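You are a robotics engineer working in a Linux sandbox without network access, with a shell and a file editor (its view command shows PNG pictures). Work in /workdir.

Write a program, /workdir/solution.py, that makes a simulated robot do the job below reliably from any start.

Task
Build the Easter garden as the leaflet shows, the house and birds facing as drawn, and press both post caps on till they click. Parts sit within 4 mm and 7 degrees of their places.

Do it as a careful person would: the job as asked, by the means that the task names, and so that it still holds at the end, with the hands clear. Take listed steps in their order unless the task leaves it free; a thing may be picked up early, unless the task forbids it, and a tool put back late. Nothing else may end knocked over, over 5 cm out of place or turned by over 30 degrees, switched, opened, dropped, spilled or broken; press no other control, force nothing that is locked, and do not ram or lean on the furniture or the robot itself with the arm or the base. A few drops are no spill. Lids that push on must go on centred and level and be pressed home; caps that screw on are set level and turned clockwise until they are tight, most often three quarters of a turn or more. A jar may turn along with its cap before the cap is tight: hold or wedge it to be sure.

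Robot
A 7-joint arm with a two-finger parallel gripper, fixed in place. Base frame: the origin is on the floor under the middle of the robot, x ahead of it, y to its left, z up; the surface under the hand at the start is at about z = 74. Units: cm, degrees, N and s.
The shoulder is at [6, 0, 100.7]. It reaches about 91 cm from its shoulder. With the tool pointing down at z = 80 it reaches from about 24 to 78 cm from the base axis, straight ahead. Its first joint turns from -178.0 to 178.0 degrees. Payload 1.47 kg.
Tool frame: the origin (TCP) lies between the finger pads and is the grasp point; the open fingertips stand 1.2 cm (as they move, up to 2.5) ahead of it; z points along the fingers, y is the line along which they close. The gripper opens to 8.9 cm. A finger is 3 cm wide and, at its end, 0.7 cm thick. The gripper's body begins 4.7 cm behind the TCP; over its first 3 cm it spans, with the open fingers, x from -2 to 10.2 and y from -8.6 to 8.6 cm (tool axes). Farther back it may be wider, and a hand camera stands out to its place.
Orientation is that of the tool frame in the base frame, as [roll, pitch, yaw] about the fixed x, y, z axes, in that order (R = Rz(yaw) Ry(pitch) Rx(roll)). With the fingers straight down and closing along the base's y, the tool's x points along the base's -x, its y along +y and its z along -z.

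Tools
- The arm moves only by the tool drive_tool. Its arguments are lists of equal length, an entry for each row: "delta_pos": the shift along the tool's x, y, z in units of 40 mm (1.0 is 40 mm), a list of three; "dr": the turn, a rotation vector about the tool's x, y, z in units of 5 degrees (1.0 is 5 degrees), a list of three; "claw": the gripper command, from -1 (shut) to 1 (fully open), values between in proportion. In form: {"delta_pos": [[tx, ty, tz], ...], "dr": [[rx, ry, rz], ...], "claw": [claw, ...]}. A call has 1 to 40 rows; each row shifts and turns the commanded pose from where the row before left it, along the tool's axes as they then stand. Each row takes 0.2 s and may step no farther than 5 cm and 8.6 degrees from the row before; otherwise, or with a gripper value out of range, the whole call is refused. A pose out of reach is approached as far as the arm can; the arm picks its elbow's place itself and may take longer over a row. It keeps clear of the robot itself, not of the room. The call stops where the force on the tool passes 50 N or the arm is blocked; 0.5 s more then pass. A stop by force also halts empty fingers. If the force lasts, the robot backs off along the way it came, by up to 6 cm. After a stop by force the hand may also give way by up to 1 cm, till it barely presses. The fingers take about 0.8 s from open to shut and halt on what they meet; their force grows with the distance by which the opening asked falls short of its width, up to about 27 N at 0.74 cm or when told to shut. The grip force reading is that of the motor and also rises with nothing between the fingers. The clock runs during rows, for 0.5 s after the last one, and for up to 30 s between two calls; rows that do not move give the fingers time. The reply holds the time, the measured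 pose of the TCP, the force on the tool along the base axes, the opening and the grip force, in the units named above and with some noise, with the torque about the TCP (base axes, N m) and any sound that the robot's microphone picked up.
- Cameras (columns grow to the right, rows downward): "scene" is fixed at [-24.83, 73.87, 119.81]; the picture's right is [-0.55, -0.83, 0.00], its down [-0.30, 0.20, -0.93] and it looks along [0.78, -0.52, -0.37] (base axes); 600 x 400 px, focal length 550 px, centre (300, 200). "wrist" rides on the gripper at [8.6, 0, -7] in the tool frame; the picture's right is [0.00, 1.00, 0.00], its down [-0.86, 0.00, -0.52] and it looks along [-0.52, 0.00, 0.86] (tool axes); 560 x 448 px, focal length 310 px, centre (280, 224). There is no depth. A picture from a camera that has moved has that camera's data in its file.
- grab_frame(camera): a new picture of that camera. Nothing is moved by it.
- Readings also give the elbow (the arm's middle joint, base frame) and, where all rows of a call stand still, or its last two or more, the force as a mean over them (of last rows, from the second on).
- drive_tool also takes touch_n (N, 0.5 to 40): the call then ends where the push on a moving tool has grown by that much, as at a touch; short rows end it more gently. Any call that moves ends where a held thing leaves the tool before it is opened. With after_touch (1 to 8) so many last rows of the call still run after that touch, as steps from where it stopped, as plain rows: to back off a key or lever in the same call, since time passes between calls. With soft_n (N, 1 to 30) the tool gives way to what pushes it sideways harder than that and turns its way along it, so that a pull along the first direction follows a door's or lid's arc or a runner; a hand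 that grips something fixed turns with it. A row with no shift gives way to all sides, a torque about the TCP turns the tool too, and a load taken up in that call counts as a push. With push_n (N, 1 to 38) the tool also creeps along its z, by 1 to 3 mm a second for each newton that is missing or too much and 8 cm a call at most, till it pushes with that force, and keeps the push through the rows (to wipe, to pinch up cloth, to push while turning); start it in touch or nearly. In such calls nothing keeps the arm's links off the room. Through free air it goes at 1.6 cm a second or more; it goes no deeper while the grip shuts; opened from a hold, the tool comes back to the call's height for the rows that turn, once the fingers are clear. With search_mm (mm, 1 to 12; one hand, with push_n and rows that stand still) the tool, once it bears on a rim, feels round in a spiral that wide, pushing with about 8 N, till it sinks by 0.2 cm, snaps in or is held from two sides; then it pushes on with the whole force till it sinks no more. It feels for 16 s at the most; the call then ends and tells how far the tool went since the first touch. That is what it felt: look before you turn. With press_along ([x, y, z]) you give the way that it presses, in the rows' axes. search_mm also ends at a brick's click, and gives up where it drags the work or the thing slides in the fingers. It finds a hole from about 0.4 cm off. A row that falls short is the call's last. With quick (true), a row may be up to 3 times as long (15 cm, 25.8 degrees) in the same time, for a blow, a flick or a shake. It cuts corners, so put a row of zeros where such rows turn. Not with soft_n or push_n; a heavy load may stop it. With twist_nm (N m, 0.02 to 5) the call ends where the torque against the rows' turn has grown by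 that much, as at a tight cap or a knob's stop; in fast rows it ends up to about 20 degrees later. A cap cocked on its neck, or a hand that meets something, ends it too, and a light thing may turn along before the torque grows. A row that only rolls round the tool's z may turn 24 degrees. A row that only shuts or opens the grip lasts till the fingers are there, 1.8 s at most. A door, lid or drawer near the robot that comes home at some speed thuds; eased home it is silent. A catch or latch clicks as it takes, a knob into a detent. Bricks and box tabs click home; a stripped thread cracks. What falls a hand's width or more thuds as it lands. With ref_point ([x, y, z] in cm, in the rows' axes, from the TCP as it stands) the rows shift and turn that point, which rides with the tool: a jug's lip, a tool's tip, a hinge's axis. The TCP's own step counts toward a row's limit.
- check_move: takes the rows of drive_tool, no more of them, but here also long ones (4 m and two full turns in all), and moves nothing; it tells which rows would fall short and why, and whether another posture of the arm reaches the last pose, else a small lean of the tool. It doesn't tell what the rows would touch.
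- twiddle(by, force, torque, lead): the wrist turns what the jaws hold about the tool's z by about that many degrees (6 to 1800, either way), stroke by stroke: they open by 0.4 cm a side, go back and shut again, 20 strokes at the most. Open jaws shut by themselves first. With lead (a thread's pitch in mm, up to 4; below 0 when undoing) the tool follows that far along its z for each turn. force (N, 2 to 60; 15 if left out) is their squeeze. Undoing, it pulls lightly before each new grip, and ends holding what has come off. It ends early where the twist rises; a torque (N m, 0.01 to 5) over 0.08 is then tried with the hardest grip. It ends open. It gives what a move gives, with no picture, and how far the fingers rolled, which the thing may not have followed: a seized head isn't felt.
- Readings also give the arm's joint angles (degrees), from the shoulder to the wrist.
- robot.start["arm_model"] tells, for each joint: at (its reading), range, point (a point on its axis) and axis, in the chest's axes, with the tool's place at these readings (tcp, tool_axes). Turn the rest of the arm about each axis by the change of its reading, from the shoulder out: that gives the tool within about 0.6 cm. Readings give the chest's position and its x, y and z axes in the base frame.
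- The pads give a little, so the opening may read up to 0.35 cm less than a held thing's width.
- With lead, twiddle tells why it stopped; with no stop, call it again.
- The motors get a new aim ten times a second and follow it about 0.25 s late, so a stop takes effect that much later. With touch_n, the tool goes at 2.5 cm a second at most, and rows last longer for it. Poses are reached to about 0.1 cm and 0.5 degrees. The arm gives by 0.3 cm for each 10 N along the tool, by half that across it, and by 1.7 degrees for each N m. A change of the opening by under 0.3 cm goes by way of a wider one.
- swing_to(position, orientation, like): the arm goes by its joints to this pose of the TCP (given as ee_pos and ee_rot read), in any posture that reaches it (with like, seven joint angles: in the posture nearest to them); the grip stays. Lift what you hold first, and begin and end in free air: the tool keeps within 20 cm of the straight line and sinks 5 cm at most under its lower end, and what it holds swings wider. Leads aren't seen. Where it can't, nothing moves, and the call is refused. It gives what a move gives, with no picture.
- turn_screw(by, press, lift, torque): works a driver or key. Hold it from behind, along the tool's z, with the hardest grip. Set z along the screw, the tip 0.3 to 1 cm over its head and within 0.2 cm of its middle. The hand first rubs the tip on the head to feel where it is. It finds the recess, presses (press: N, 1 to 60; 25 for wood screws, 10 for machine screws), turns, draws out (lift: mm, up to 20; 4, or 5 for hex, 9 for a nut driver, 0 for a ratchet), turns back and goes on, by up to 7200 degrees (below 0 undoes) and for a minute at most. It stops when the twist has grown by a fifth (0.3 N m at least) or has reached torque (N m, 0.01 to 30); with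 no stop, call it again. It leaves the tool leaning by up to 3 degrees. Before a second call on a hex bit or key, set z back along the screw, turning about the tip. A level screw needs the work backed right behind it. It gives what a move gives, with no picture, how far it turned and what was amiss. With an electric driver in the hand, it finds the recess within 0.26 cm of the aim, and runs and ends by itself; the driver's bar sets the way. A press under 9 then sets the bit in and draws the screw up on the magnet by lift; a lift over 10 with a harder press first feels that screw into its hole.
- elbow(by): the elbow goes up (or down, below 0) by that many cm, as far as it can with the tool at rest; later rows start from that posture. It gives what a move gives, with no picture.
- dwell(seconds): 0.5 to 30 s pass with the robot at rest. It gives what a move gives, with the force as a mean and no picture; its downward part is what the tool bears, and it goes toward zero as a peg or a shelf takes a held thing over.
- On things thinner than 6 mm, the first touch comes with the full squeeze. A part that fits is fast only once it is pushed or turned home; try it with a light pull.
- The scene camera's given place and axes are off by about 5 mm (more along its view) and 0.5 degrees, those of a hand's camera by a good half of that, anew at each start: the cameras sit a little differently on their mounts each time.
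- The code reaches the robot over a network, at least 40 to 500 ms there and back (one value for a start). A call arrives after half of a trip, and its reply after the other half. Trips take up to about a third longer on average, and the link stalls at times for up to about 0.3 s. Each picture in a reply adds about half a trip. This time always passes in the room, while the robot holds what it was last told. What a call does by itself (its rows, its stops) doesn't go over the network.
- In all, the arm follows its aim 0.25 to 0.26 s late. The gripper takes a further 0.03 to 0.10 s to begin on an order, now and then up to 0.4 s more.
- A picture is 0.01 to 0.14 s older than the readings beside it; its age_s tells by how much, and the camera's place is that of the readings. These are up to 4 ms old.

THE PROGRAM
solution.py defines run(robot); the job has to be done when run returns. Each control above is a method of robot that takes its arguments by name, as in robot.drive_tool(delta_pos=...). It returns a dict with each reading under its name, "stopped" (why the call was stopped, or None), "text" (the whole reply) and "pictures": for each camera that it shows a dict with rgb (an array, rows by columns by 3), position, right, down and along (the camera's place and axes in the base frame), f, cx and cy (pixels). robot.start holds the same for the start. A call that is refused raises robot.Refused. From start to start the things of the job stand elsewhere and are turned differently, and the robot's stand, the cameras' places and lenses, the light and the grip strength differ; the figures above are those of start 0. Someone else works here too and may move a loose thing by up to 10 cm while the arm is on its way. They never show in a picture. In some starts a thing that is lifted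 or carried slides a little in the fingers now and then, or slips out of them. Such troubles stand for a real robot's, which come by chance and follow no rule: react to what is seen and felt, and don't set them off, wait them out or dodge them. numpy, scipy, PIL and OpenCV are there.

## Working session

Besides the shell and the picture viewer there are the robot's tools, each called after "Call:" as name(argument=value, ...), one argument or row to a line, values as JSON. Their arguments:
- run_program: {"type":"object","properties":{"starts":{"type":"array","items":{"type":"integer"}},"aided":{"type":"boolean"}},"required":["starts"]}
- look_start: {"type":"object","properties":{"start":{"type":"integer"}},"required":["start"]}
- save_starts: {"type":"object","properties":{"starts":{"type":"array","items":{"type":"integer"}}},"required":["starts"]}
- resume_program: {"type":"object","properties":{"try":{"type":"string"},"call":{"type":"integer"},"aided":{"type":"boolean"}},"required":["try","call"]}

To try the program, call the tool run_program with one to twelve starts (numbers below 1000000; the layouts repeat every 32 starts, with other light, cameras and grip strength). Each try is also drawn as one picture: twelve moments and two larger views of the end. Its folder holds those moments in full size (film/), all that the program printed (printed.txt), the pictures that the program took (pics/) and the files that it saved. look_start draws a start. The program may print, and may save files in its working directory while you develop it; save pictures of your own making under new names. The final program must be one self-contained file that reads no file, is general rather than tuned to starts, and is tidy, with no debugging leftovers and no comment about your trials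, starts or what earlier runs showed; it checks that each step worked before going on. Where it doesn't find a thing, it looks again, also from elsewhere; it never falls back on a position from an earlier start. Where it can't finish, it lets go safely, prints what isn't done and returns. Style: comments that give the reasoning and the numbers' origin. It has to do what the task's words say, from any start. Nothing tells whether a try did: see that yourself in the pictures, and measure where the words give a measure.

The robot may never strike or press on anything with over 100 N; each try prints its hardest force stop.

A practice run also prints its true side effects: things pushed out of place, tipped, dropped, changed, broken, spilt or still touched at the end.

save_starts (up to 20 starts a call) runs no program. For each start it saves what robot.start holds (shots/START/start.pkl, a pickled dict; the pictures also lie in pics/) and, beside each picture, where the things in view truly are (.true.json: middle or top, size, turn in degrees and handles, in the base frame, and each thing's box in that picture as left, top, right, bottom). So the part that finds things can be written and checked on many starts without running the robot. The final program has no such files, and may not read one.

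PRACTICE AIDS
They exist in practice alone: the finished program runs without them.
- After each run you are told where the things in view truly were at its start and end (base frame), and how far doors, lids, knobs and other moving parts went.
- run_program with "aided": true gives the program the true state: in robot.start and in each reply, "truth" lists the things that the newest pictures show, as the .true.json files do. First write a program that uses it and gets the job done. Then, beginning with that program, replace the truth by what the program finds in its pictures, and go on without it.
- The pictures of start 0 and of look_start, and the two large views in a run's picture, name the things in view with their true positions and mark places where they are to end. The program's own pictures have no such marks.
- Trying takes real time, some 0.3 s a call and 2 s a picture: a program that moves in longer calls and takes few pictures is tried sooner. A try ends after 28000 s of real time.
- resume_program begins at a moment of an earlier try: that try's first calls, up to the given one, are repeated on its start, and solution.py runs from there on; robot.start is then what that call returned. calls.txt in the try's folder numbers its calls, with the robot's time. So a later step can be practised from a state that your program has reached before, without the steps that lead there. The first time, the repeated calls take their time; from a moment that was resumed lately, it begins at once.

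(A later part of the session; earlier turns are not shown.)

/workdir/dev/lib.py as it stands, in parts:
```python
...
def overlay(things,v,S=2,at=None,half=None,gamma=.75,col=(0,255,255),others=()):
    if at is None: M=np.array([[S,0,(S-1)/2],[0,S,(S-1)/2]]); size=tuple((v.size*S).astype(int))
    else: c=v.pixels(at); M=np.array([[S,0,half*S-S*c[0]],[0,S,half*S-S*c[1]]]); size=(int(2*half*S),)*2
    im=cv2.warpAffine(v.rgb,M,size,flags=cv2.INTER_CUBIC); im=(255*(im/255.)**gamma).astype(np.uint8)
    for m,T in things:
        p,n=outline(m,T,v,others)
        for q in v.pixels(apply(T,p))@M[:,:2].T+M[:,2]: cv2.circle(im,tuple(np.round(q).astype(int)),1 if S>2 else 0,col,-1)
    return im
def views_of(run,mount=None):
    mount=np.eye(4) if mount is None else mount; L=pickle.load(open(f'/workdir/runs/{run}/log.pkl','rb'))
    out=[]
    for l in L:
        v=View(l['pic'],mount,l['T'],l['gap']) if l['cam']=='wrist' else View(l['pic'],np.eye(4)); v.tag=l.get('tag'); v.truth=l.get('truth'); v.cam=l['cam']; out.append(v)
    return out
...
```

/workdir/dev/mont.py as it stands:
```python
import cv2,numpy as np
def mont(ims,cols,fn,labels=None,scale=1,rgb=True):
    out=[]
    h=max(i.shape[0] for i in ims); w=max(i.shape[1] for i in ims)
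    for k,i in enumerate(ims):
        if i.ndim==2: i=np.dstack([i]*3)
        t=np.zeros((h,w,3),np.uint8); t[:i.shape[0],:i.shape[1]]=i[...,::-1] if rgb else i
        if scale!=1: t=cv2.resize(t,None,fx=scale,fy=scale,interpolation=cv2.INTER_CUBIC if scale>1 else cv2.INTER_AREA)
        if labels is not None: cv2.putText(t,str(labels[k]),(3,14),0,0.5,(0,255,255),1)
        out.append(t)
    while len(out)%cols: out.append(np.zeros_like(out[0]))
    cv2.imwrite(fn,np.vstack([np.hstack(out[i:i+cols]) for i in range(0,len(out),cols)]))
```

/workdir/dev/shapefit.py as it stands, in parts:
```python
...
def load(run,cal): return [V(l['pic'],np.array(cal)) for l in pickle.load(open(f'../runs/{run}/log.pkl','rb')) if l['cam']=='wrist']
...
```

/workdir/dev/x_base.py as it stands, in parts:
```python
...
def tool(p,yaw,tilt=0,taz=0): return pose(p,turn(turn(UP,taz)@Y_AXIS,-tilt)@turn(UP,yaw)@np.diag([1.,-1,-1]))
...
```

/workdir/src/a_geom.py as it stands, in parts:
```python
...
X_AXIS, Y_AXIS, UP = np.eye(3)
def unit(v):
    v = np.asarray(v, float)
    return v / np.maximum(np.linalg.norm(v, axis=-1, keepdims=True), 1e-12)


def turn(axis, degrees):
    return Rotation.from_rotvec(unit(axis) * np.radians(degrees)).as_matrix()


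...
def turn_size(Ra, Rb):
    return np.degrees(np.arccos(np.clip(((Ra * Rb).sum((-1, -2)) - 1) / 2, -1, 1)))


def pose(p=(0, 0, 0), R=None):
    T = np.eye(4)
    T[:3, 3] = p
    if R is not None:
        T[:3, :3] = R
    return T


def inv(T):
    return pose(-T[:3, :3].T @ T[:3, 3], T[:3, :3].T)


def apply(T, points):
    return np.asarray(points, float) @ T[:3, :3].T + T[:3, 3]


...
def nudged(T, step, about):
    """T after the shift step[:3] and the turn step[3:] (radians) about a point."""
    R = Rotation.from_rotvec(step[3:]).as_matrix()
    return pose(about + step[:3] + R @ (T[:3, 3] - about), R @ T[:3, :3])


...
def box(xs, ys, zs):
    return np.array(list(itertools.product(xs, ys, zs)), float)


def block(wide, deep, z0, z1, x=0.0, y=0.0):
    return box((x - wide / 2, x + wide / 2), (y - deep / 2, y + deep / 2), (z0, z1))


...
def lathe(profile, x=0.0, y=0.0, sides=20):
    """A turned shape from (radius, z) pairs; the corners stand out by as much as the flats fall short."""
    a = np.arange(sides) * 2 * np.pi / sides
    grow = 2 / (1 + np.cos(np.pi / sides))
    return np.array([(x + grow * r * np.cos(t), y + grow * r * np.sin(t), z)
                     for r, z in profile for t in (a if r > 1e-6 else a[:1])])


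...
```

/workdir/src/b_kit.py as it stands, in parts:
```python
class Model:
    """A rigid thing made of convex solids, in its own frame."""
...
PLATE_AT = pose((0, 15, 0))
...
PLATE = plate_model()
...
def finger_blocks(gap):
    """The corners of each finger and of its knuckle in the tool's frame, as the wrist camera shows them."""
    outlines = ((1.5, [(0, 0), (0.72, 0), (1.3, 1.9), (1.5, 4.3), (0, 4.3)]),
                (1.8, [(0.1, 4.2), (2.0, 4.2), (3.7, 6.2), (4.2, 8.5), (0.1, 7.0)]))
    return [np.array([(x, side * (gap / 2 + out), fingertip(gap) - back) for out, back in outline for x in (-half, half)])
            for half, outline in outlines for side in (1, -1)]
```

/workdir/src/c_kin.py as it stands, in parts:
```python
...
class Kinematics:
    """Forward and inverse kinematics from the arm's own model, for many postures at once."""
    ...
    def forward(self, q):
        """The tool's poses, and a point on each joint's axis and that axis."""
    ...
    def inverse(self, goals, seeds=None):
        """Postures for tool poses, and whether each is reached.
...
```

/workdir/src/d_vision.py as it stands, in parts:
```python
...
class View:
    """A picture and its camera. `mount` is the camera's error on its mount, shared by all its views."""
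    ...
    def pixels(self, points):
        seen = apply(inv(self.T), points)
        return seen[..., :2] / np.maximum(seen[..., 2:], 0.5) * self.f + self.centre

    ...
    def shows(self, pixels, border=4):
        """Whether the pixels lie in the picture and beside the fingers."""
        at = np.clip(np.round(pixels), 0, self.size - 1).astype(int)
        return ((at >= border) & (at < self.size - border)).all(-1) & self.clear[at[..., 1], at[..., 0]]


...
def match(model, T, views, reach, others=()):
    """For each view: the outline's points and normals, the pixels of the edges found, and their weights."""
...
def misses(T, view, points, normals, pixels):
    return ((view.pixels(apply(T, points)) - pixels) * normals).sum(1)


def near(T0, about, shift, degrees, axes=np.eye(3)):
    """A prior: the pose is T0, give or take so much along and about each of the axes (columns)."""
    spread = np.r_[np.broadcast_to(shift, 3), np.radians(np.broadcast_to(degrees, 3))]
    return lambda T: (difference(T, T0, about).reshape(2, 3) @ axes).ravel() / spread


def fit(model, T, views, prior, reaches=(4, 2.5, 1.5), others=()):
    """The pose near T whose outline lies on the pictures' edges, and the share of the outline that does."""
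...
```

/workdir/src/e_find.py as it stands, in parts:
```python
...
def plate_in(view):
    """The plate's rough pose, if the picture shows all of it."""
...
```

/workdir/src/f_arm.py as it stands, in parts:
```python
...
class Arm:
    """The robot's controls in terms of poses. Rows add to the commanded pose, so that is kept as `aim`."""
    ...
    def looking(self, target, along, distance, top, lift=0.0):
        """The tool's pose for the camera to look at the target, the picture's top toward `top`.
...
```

```bash
cd /workdir/dev; cat > t2.py <<'EOF'
from lib import *
for s in (2,6,7,8,11,3):
    st=pickle.load(open(f'../shots/{s}/start.pkl','rb')); kin=Kinematics(st)
    try: vs=views_of(f'008_start{s}')
    except Exception: continue
    P0=plate_in(vs[0]); K=P0@inv(PLATE_AT); print('start',s)
    for v in vs:
        T,sup=fit(PLATE,P0,[v],near(P0,[0,0,0],(1,1,.01),(.01,.01,3)),(16,10,6,4,2.5,1.5))
        q,ok=kin.inverse(v.tool); _,pts,_=kin.forward(q)
        print('  tcp',v.tool[:3,3].round(0),'q',q[0].round(0),'elbow',pts[0,3].round(0),'wrist',pts[0,5].round(0),'plate',(T[:2,3]-P0[:2,3]).round(2),round(sup,2))
EOF
python3 t2.py; python3 -c "
import cv2,numpy as np
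from mont import mont
mont([cv2.imread(f'../runs/008_start{s}/film/{f}') for s,f in ((2,'04_7s.png'),(2,'05_12s.png'),(2,'07_18s.png'))]+[cv2.imread(f'../shots/{s}/pics/000_scene.png') for s in (6,7,8,11,19,22)],3,'../v/a.png',rgb=False)"
```

```text
start 2
  tcp [ 35.  37. 109.] q [ 52. -20.   0. 125.  -3.  52.   8.] elbow [  3.  -4. 130.] wrist [ 24.  24. 129.] plate [ 0. -0.] 0.99
  tcp [ 15.  54. 101.] q [ 81.  -2.   0. 121.  -4.  38.  10.] elbow [  7.   4. 130.] wrist [ 12.  38. 120.] plate [-0.18  0.06] 0.97
  tcp [30. 42. 86.] q [ 74.   8.  -2. 132. -60.  43.  52.] elbow [  9.   9. 129.] wrist [ 17.  35. 108.] plate [ 0.01 -0.04] 0.98
  tcp [23. 45. 78.] q [ 73.  14.  -4. 144.  -6.   1.   4.] elbow [ 10.  12. 128.] wrist [18. 30. 99.] plate [-0.07 -0.14] 0.47
  tcp [45. 27. 87.] q [ 24.   4.   1. 137.  63.  38. -46.] elbow [ 13.   3. 130.] wrist [ 38.  15. 108.] plate [-0.61  0.49] 0.92
  tcp [ 43.  20. 101.] q [ 28. -27.   0. 144.  -2.  40.   5.] elbow [ -2.  -4. 129.] wrist [ 28.  12. 120.] plate [-0.49  0.44] 0.92
  tcp [ 52.   5. 101.] q [  6. -19.   0. 138.  -0.  38.   1.] elbow [  2.  -0. 130.] wrist [ 35.   3. 120.] plate [-0.47  0.36] 0.89
  tcp [ 67.  19. 101.] q [ 18.  15.  -0. 100.  -1.  42.   2.] elbow [ 18.   4. 128.] wrist [ 51.  14. 120.] plate [-0.44  0.4 ] 0.98
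start 6
  tcp [ 37.  32. 109.] q [ 47. -23.   0. 128.  -3.  52.   8.] elbow [  1.  -5. 130.] wrist [ 25.  21. 129.] plate [0. 0.] 0.99
  tcp [ 19.  51. 101.] q [ 77.  -7.   0. 126.  -5.  38.  10.] elbow [  6.   2. 130.] wrist [ 14.  34. 121.] plate [-0.26  0.06] 0.96
  tcp [33. 39. 87.] q [ 68.   5.  -1. 136. -65.  41.  56.] elbow [  9.   7. 129.] wrist [ 20.  32. 108.] plate [-0.18  0.17] 0.95
  tcp [37. 28. 83.] q [ 46.  21.   0. 169.   5. -63.   7.] elbow [ 17.  11. 126.] wrist [18. 12. 91.] plate [-0.55  0.89] 0.97
  tcp [49. 24. 87.] q [ 17.   6.   2. 132.  56.  41. -42.] elbow [ 14.   3. 129.] wrist [ 41.  12. 109.] plate [-0.38  0.83] 0.66
  tcp [ 46.  17. 101.] q [ 23. -24.   0. 141.  -2.  40.   4.] elbow [ -1.  -3. 130.] wrist [ 31.  11. 121.] plate [-0.29  0.82] 0.94
  tcp [ 55.   2. 101.] q [  2. -13.   0. 132.  -0.  38.   0.] elbow [  5.  -0. 130.] wrist [ 38.   1. 121.] plate [-0.19  0.75] 0.88
  tcp [ 70.  16. 101.] q [14. 19. -0. 93. -1. 45.  2.] elbow [ 20.   4. 127.] wrist [ 54.  12. 121.] plate [-0.24  0.91] 0.97
start 7
  tcp [ 38.  32. 109.] q [ 45. -21.   0. 126.  -3.  52.   7.] elbow [  2.  -4. 130.] wrist [ 26.  21. 129.] plate [0. 0.] 0.99
  tcp [ 18.  50. 101.] q [ 77.  -7.   0. 126.  -5.  38.  10.] elbow [  6.   2. 130.] wrist [ 14.  34. 121.] plate [-0.12 -0.09] 0.95
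  tcp [33. 39. 86.] q [ 68.   5.  -1. 137. -65.  41.  56.] elbow [  9.   7. 129.] wrist [ 20.  32. 108.] plate [ 0.08 -0.08] 0.93
  tcp [26. 41. 78.] q [ 71.  12.  -8. 148. -13.   1.  11.] elbow [ 10.  10. 128.] wrist [20. 27. 99.] plate [ 0.08 -0.37] 0.45
  tcp [48. 24. 87.] q [ 17.   6.   2. 133.  57.  41. -42.] elbow [ 14.   3. 129.] wrist [ 41.  12. 108.] plate [-0.5  0.4] 0.9
  tcp [ 46.  17. 101.] q [ 23. -25.   0. 142.  -2.  39.   4.] elbow [ -1.  -3. 130.] wrist [ 30.  10. 120.] plate [-0.47  0.43] 0.94
  tcp [ 55.   2. 101.] q [  2. -13.   0. 132.  -0.  38.   0.] elbow [  4.  -0. 130.] wrist [ 38.   1. 121.] plate [-0.39  0.46] 0.94
  tcp [ 70.  16. 101.] q [14. 19. -0. 94. -1. 44.  2.] elbow [ 20.   3. 127.] wrist [ 54.  12. 121.] plate [-0.42  0.51] 0.98
start 8
  tcp [ 42.  29. 109.] q [ 39. -20.   0. 126.  -2.  52.   6.] elbow [  2.  -3. 130.] wrist [ 29.  19. 129.] plate [0. 0.] 0.95
  tcp [ 21.  47. 101.] q [ 72. -13.   0. 131.  -4.  39.  10.] elbow [  6.  -1. 130.] wrist [ 16.  31. 121.] plate [-0.06  0.2 ] 0.93
  tcp [36. 36. 87.] q [ 61.   2.  -0. 140. -71.  38.  61.] elbow [  9.   5. 130.] wrist [ 23.  29. 108.] plate [-0.36  0.29] 0.59
  tcp [40. 25. 83.] q [ 35.  18.  -0. 169.  -2. -61.  11.] elbow [ 18.   8. 127.] wrist [20. 10. 92.] plate [-0.25 -0.21] 0.77
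  tcp [52. 20. 88.] q [ 11.   9.   2. 127.  51.  45. -37.] elbow [ 16.   2. 129.] wrist [ 44.   9. 109.] plate [ 0.15 -0.35] 0.59
  tcp [ 50.  14. 102.] q [ 17. -20.   0. 137.  -1.  39.   3.] elbow [  1.  -1. 130.] wrist [ 34.   9. 121.] plate [ 0.02 -0.12] 0.95
  tcp [ 59.  -1. 102.] q [ -1.  -6.   0. 124.  -0.  39.  -0.] elbow [  8.  -0. 130.] wrist [ 42.  -1. 121.] plate [-0.05 -0.2 ] 0.87
  tcp [ 74.  13. 101.] q [11. 25. -0. 84. -1. 48.  2.] elbow [ 23.   3. 125.] wrist [ 57.  10. 121.] plate [-0.01 -0.15] 0.97
start 3
  tcp [ 41.  -0. 109.] q [ -0. -44.   0. 142.  -0.  59.   0.] elbow [-11.   0. 125.] wrist [ 24.  -0. 129.] plate [ 0. -0.] 0.97
  tcp [ 43.  23. 101.] q [ 32. -24.   0. 141.  -2.  40.   6.] elbow [ -0.  -4. 130.] wrist [ 29.  14. 121.] plate [ 0.29 -0.  ] 0.93
  tcp [45.  4. 86.] q [ 16. -10.   3. 153. -69.  37.  56.] elbow [  6.   0. 130.] wrist [ 31.   8. 108.] plate [ 0.06 -0.04] 0.95
  tcp [ 46. -17.  87.] q [-37.   0.   0. 139.  52.  47. -46.] elbow [ 10.  -3. 130.] wrist [ 33. -20. 109.] plate [-0.02  0.03] 0.87
  tcp [ 39. -21. 101.] q [-32. -33.  -1. 148.   2.  42.  -6.] elbow [ -4.   6. 128.] wrist [ 25. -12. 121.] plate [-0.18  0.05] 0.98
  tcp [ 35. -37. 101.] q [-52. -15.  -0. 134.   4.  38.  -8.] elbow [  4.   2. 130.] wrist [ 25. -25. 121.] plate [-0.25  0.14] 0.89
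  tcp [ 56. -38. 101.] q [-38.  13.   0. 102.   2.  42.  -4.] elbow [ 15.  -7. 128.] wrist [ 42. -28. 121.] plate [-0.27 -0.07] 0.8
```

```bash
cd /workdir/dev; cat > t3.py <<'EOF'
from lib import *
class R: pass
for s in (2,7,6,8):
    st=pickle.load(open(f'../shots/{s}/start.pkl','rb')); r=R(); r.start=st; arm=Arm(r); kin=arm.kinematics
    vs=views_of(f'008_start{s}'); K=plate_in(vs[0])@inv(PLATE_AT)
    p=apply(K,(0,15,0)); along=K[:3,:3]@unit((0,.6,-1)); eye=p-22*along; G=arm.looking(p,along,22,np.r_[eye[:2],0],8)
    q0=kin.inverse(vs[2].tool)[0][0]; q1=kin.inverse(G)[0][0]; t=np.linspace(0,1,101)[:,None]
    T=kin.forward(q0+t*(q1-q0))[0]; d=np.linalg.norm(T[:,:3,3]-vs[3].tool[:3,3],axis=1); k=d.argmin()
    print(s,q1.round(0),'nearest',k,d[k].round(2),turn_size(T[k,:3,:3],vs[3].tool[:3,:3]).round(1),'lowest',T[:,2,3].min().round(1))
EOF
python3 t3.py
```

```text
2 [ 54.  23.   0. 168.  10. -65.   4.] nearest 29 2.1 8.9 lowest 77.0
7 [ 46.  22.   0. 169.   5. -65.   7.] nearest 56 1.49 16.9 lowest 77.2
6 [ 45.  21.   0. 169.   5. -64.   7.] nearest 100 0.06 0.2 lowest 77.5
8 [ 36.  19.  -0. 169.  -1. -61.  11.] nearest 100 0.06 0.4 lowest 78.2
```

View /workdir/v/a.png

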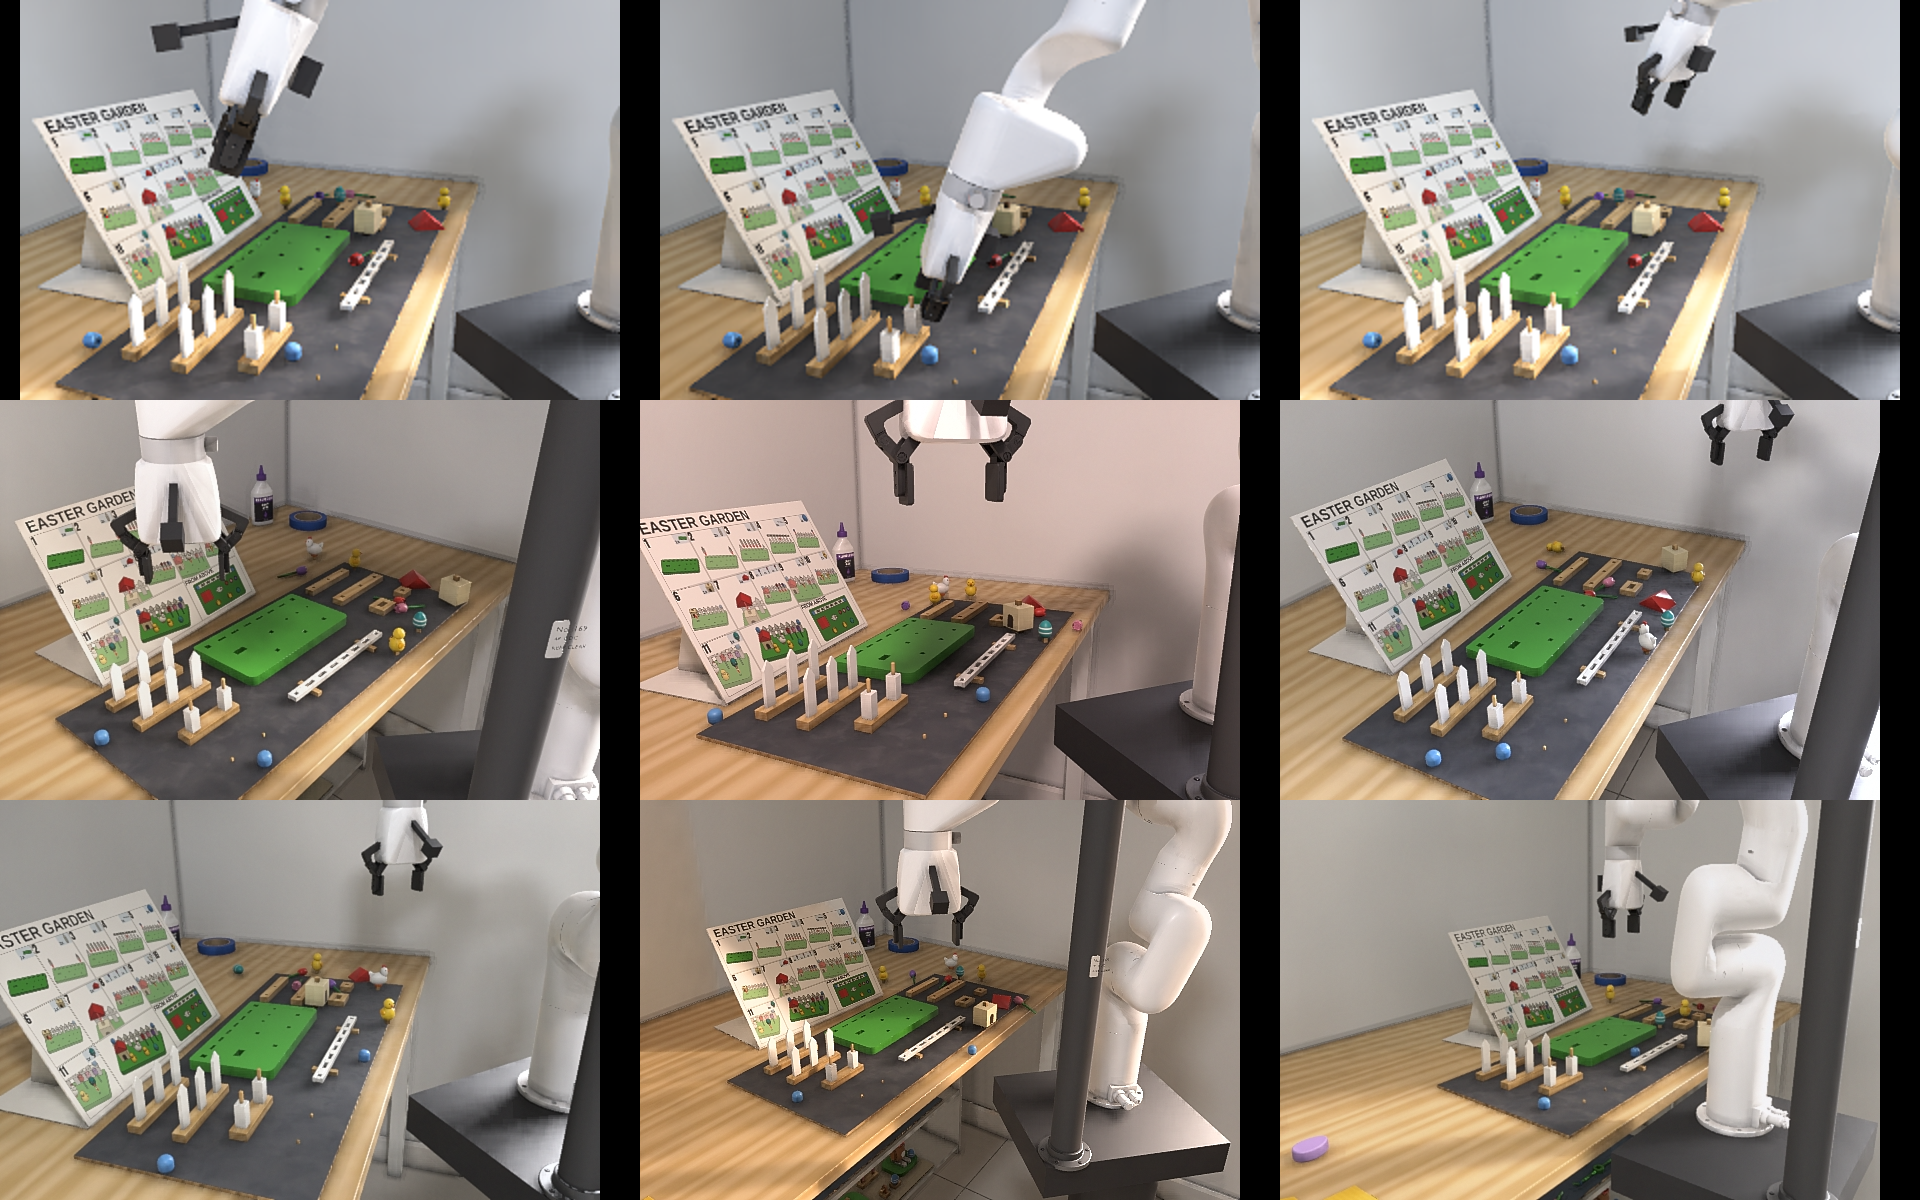

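```bash
cd /workdir/dev
cat > t4.py <<'EOF'
from lib import *
ims=[]
def show(v,T,gap,q,kin):
    c=apply(T,(0,0,-10)); d=np.linalg.norm(c-v.T[:3,3]); half=20*v.f/d; S=230/half
    cc=v.pixels(c); M=np.array([[S,0,230-S*cc[0]],[0,S,230-S*cc[1]]]); im=cv2.warpAffine(v.rgb,M,(460,460),flags=cv2.INTER_CUBIC)
    for b in finger_blocks(gap)+[box((7,10.2),(-1.7,1.7),(-9,-4.7)),lathe([(3.9,-7.7),(4,-20)])*[1,1,1]]:
        cv2.polylines(im,[cv2.convexHull((v.pixels(apply(T,b))@M[:,:2].T+M[:,2]).astype(np.int32))],True,(0,255,255),1)
    ims.append(im)
for s in (0,1,4,6,13,19,22):
    l=pickle.load(open(f'../shots/{s}/start.pkl','rb')); v=View(l['pictures']['scene'],np.eye(4))
    show(v,pose(l['ee_pos'],Rotation.from_euler('xyz',l['ee_rot'],degrees=True).as_matrix()),8.86,None,None)
for run in ('007_start22','005_start4','005_start22'):
    for l in pickle.load(open(f'../runs/{run}/log.pkl','rb')):
        if l['cam']=='scene' and 'T' in l: show(View(l['pic'],np.eye(4)),l['T'],l['gap'],None,None)
        elif l['cam']=='scene': print(run,l.keys())
mont(ims[:8],4,'../v/a.png')
EOF
python3 t4.py
```

```text
(no output)
```

View /workdir/v/a.png

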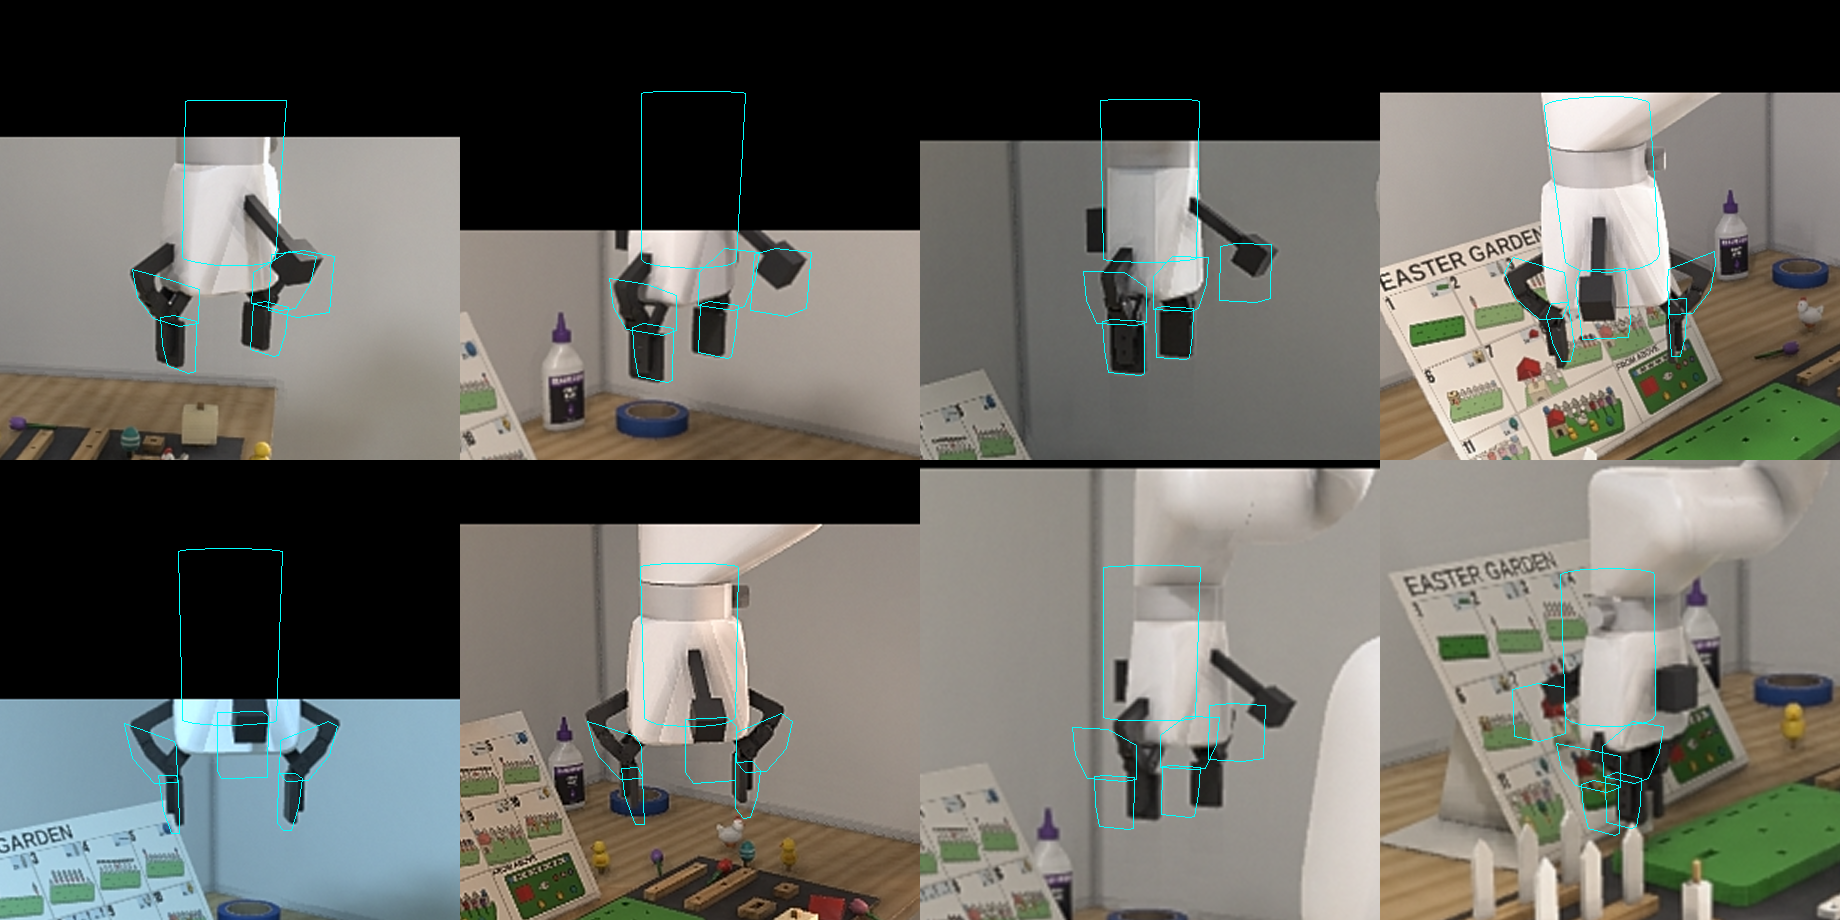

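```bash
cd /workdir/dev; cat >> lib.py <<'EOF'
def cal_views(run):
    K,m=pickle.load(open(f'/workdir/runs/{run}/cal.pkl','rb')); return K,views_of(run,m)
def topview(vs,K,z=0,S=8,U=(-58,58),W=(-16,52),grid=10):
    u,w=np.meshgrid(np.arange(U[0],U[1],1/S),np.arange(W[1],W[0],-1/S)); X=apply(K,np.stack([u,w,u*0+z],-1)); best=np.full(u.shape,1e9); im=np.zeros(u.shape+(3,),np.uint8)
    for v in vs:
        p=v.pixels(X); d=np.linalg.norm((X-v.T[:3,3])[...,:2],axis=-1)/(v.T[2,3]-74); ok=v.shows(p,1)&(d<best); best[ok]=d[ok]
        im[ok]=cv2.remap(v.rgb,p.astype(np.float32),None,cv2.INTER_LINEAR)[ok]
    for k in range(-60,60,grid):
        if U[0]<k<U[1]: im[::5,int((k-U[0])*S)]=255; cv2.putText(im,str(k),(int((k-U[0])*S),im.shape[0]-3),0,.4,(255,255,0))
        if W[0]<k<W[1]: im[int((W[1]-k)*S),::5]=255; cv2.putText(im,str(k),(2,int((W[1]-k)*S)),0,.4,(255,255,0))
    return im
EOF
python3 -c "
from lib import *
ims=[]
for s in (0,3,5,8,9,10):
    K,vs=cal_views(f'008_start{s}'); ims.append(topview(vs,K))
mont(ims,2,'../v/a.png',(0,3,5,8,9,10))"
```

```text
(no output)
```

View /workdir/v/a.png

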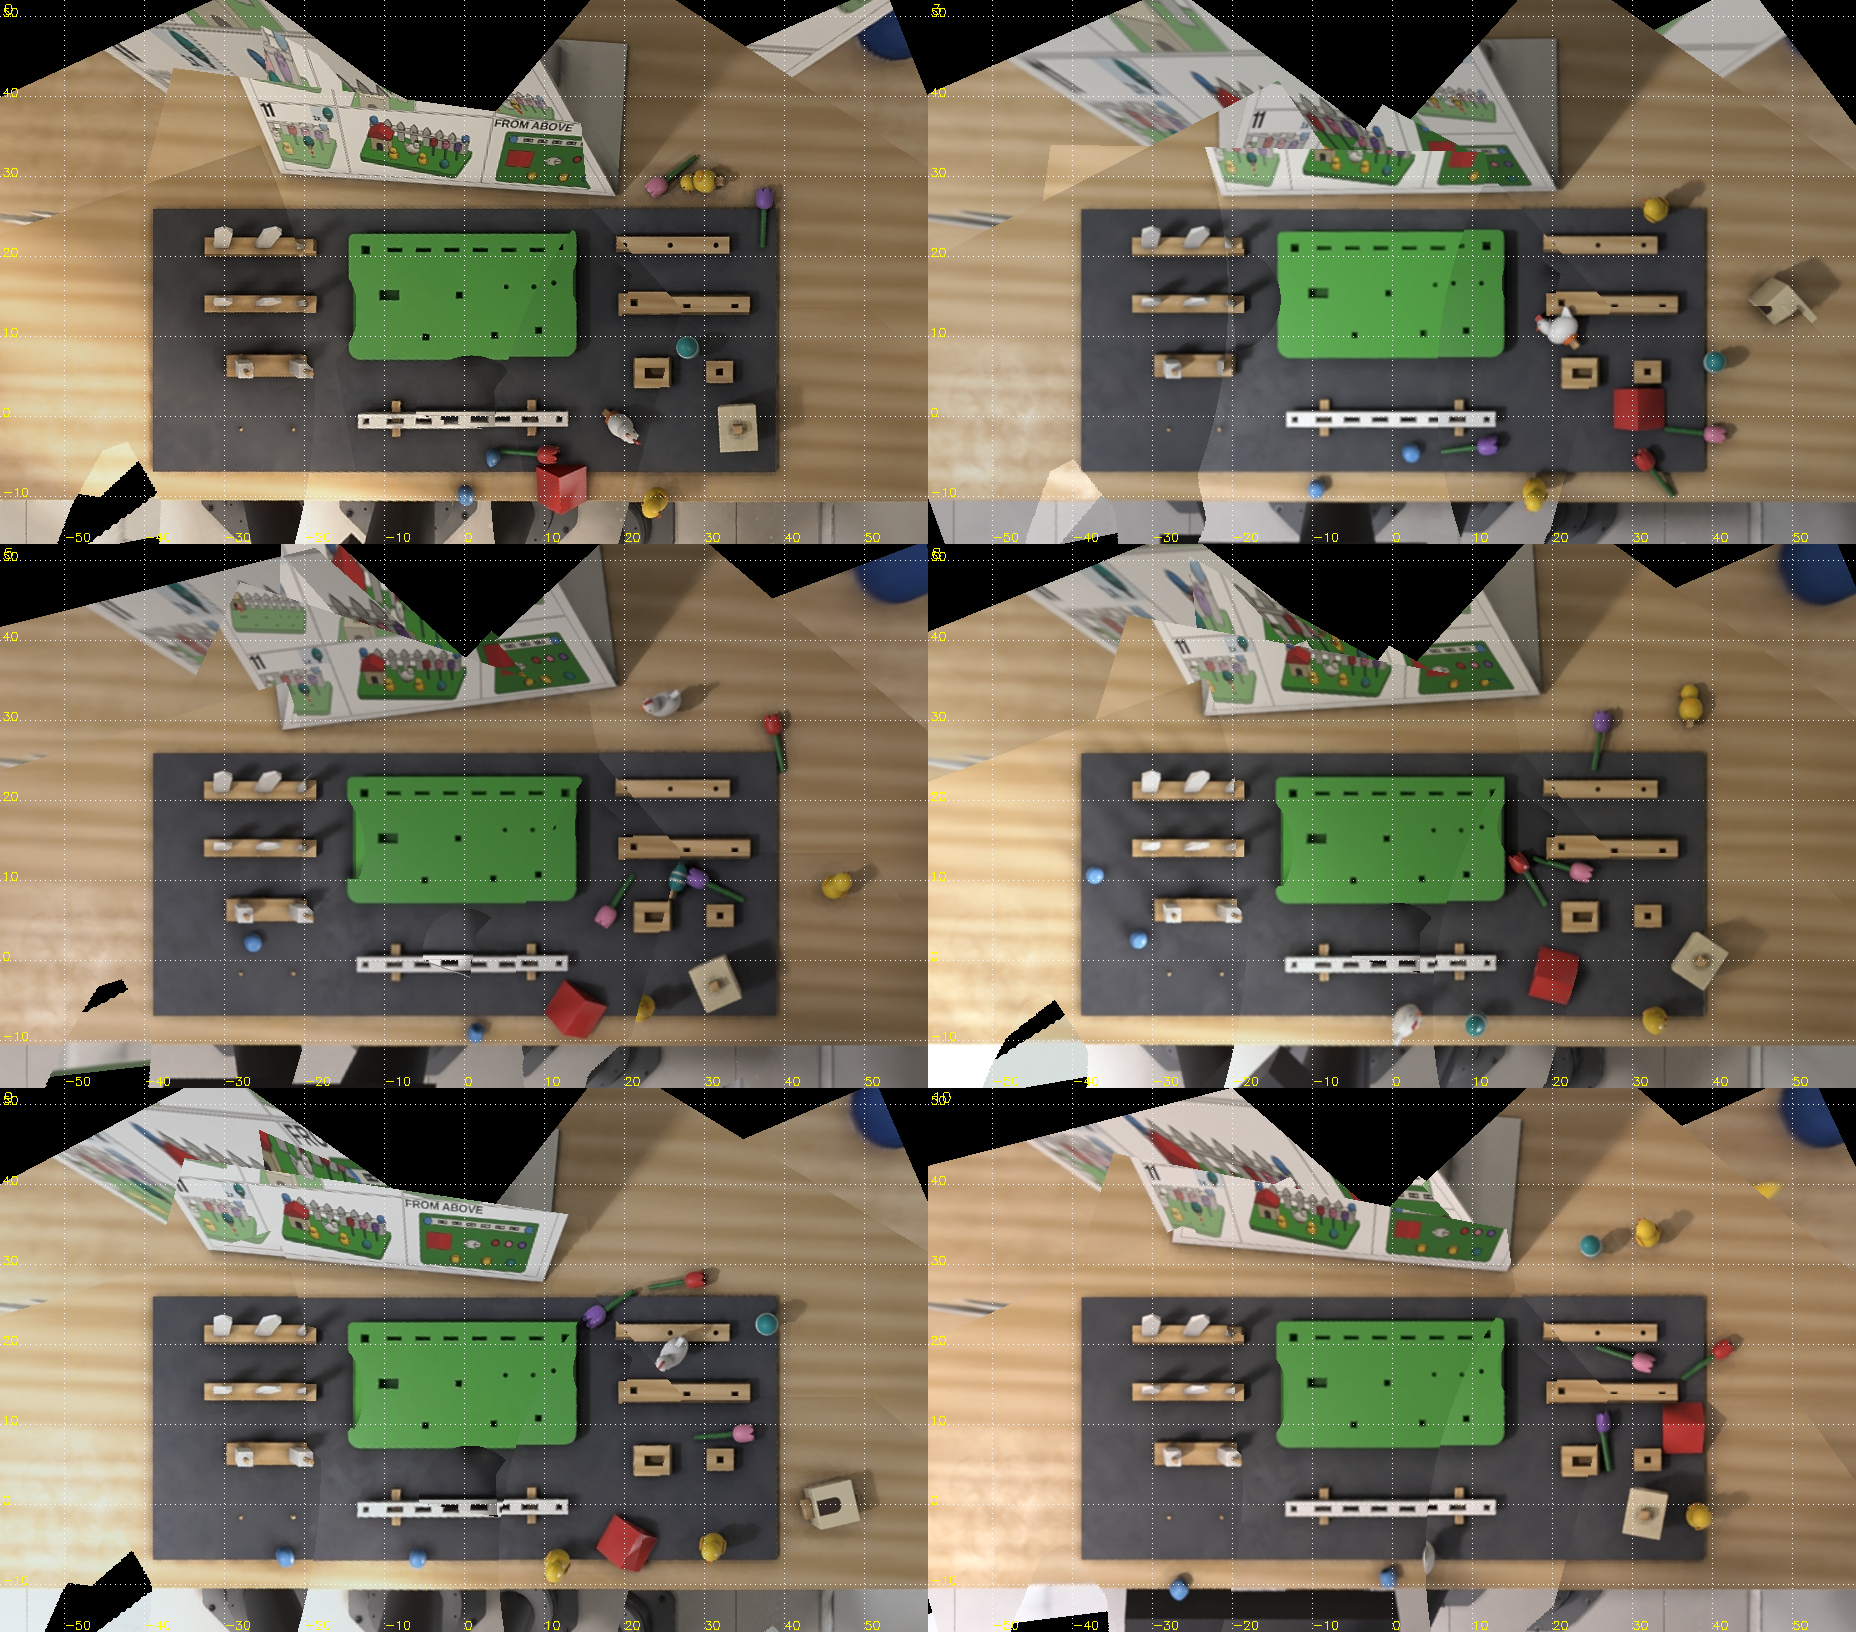

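```bash
cd /workdir/dev; cat >> lib.py <<'EOF'
def shape_fit(fn,par,free,items,dof=(),reaches=(5,3,2,1.5),sig=.5):
    """items: list of [T,views]; fits shared shape parameters and each item's pose"""
    par=dict(par); par0=dict(par); E=np.eye(6)[list(dof)]; nd=len(dof)
    def pts(raw,key):
        k,i,j,t=key; P=[np.asarray(r[0],float) for r in raw]; off=np.cumsum([0]+[len(p) for p in P]); P=np.vstack(P); return P[off[k]+i]*(1-t)[:,None]+P[off[k]+j]*t[:,None]
    for reach in reaches:
        m=Model(*fn(**par)); own=np.concatenate([[k]*len(s.ends) for k,s in enumerate(m.solids)]); ends=np.vstack([s.ends for s in m.solids]); D=[]
        for n,(T,vs) in enumerate(items):
            for mt in match(m,T,vs,reach):
                a,d=m.edges[:,0],m.edges[:,1]-m.edges[:,0]; t=((mt[1][:,None]-a)*d).sum(-1)/(d*d).sum(-1); e=np.linalg.norm(a+np.clip(t,0,1)[...,None]*d-mt[1][:,None],axis=-1).argmin(1)
                D.append((n,mt,(own[e],ends[e,0],ends[e,1],t[np.arange(len(e)),e])))
        def un(x): return {**par,**dict(zip(free,x))},[nudged(T,x[len(free)+n*nd:len(free)+n*nd+nd]@E if nd else np.zeros(6),T[:3,3]) for n,(T,_) in enumerate(items)]
        def res(x):
            p,Ts=un(x); raw=fn(**p)
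            return np.concatenate([misses(Ts[n],mt[0],pts(raw,key),mt[2],mt[3])*mt[4] for n,mt,key in D]+[[(p[k]-par0[k])/sig for k in free]])
        s=least_squares(res,np.r_[[par[k] for k in free],np.zeros(nd*len(items))],loss='cauchy',f_scale=max(.3,reach/5),max_nfev=12)
        par,Ts=un(s.x)
        for it,T in zip(items,Ts): it[0]=T
    print(fn.__name__,'med',np.median(np.abs(s.fun)).round(2),{k:round(float(par[k]),3) for k in free}); return par
import inspect
def defaults(fn): return {k:p.default for k,p in inspect.signature(fn).parameters.items()}
EOF
cat > t5.py <<'EOF'
from lib import *
items=[list(cal_views(f'008_start{s}')) for s in (0,3,5,9,10)]
for name,a in dict(postrack=(-29.8,-19.7,5.2,7.8),p1=(-32.5,-18.5,13,15),p2=(-32.5,-18.5,20,22),tul=(18.9,33.1,20.5,22.5),bird=(19.2,35.7,12.7,15.3),house=(21.1,25.9,3.7,7.3),egg=(30.4,33.6,3.9,7.1)).items():
    def f(u0=a[0],u1=a[1],v0=a[2],v1=a[3],h=1.3): return [(box((u0,u1),(v0,v1),(0,h)),'wood')]
    print(name,end=' '); shape_fit(f,defaults(f),list(defaults(f)),items,reaches=(3,2,1.5))
def mat(u0=-39,u1=39,v0=-7,v1=26): return [(box((u0,u1),(v0,v1),(-.01,0)),'m')]
shape_fit(mat,defaults(mat),list(defaults(mat)),items)
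def holes(t0=20.5,t1=26,t2=31.5,tv=21.5,tr=.35,b0=21,b1=28,b2=33.8,bv=14,bw=.9,hu=23.5,hv=5.5,hw=2.5,hd=1.3,eu=32,ev=5.5,h=1.3):
    return [(box((18,37),(0,25),(h-.5,h-.1)),'w')]+[(lathe([(tr,h-.01),(tr,h)],t,tv,12),'k',True) for t in (t0,t1,t2)]+[(block(w,d,h-.01,h,x,y),'k',True) for w,d,x,y in ((bw,bw,b0,bv),(bw,bw,b1,bv),(bw,bw,b2,bv),(hw,hd,hu,hv),(bw,bw,eu,ev))]
shape_fit(holes,defaults(holes),list(defaults(holes))[:-1],items,reaches=(3,2,1.5))
def pins(u0=-28,u1=-21.5,v=-1.5,h=1.,r=.25): return [(lathe([(r,0),(r,h)],u,v,12),'w') for u in (u0,u1)]
shape_fit(pins,defaults(pins),list(defaults(pins)),items,reaches=(3,2,1.5))
def leaf(w=21.,d=19.,lean=58.,L=30.,y0=.8,t=.3,ws=21.):
    c,s=np.cos(np.radians(lean)),np.sin(np.radians(lean))
    return [(box((-w,w),(0,d),(0,t)),'w'),(np.array([(x,y0+l*c+k*s,t+l*s-k*c) for x in (-ws,ws) for l in (0,L) for k in (0,.3)]),'x')]
ends={0:((-23,30.6),(19,27.7)),3:((-21.7,27.7),(20.5,28.3)),5:((-22.8,29),(19,34.4)),9:((-32,31.8),(10,27.8)),10:((-27.3,32.6),(14.6,29.2))}
its=[]
for (K,vs),(s,(a,b)) in zip(items,ends.items()):
    a,b=np.array(a),np.array(b); its.append([K@pose((*(a+b)/2,-.6),turn(UP,np.degrees(np.arctan2(*(b-a)[::-1])))),vs+[View(pickle.load(open(f'../shots/{s}/start.pkl','rb'))['pictures']['scene'],np.eye(4))][:0]])
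par=shape_fit(leaf,defaults(leaf),list(defaults(leaf)),its,(0,1,5),reaches=(12,8,5,3,2),sig=2); m=Model(*leaf(**par))
ims=[overlay([(m,its[k][0])],its[k][1][j],1,col=(255,0,0)) for k,j in ((0,0),(0,-1),(2,0),(2,-1))]+[overlay([(m,its[k][0])],View(pickle.load(open(f'../shots/{s}/start.pkl','rb'))['pictures']['scene'],np.eye(4)),1,col=(255,0,0)) for k,s in ((0,0),(2,5))]
mont(ims,3,'../v/a.png')
EOF
python3 t5.py
```

```text
postrack f med 0.28 {'u0': -29.804, 'u1': -19.68, 'v0': 5.179, 'v1': 7.808, 'h': 1.249}
p1 f med 0.23 {'u0': -32.496, 'u1': -18.484, 'v0': 12.975, 'v1': 15.012, 'h': 1.298}
p2 f med 0.27 {'u0': -32.505, 'u1': -18.489, 'v0': 19.976, 'v1': 22.01, 'h': 1.282}
tul f med 0.2 {'u0': 18.876, 'u1': 33.133, 'v0': 20.495, 'v1': 22.544, 'h': 1.278}
bird f med 0.19 {'u0': 19.196, 'u1': 35.62, 'v0': 12.695, 'v1': 15.338, 'h': 1.265}
house f med 0.19 {'u0': 21.081, 'u1': 25.928, 'v0': 3.669, 'v1': 7.334, 'h': 1.273}
egg f med 0.23 {'u0': 30.376, 'u1': 33.631, 'v0': 4.17, 'v1': 6.837, 'h': 1.251}
mat med 0.21 {'u0': -38.897, 'u1': 38.958, 'v0': -6.934, 'v1': 25.933}
holes med 0.0 {'t0': 20.489, 't1': 25.982, 't2': 31.489, 'tv': 21.5, 'tr': 0.285, 'b0': 20.983, 'b1': 27.985, 'b2': 33.775, 'bv': 14.006, 'bw': 0.822, 'hu': 23.494, 'hv': 5.512, 'hw': 2.424, 'hd': 1.22, 'eu': 31.984, 'ev': 5.515}
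pins med 0.22 {'u0': -27.996, 'u1': -21.504, 'v': -1.502, 'h': 0.484, 'r': 0.183}
leaf med 0.37 {'w': 20.951, 'd': 19.119, 'lean': 68.054, 'L': 29.972, 'y0': 0.786, 't': 0.039, 'ws': 20.733}
```

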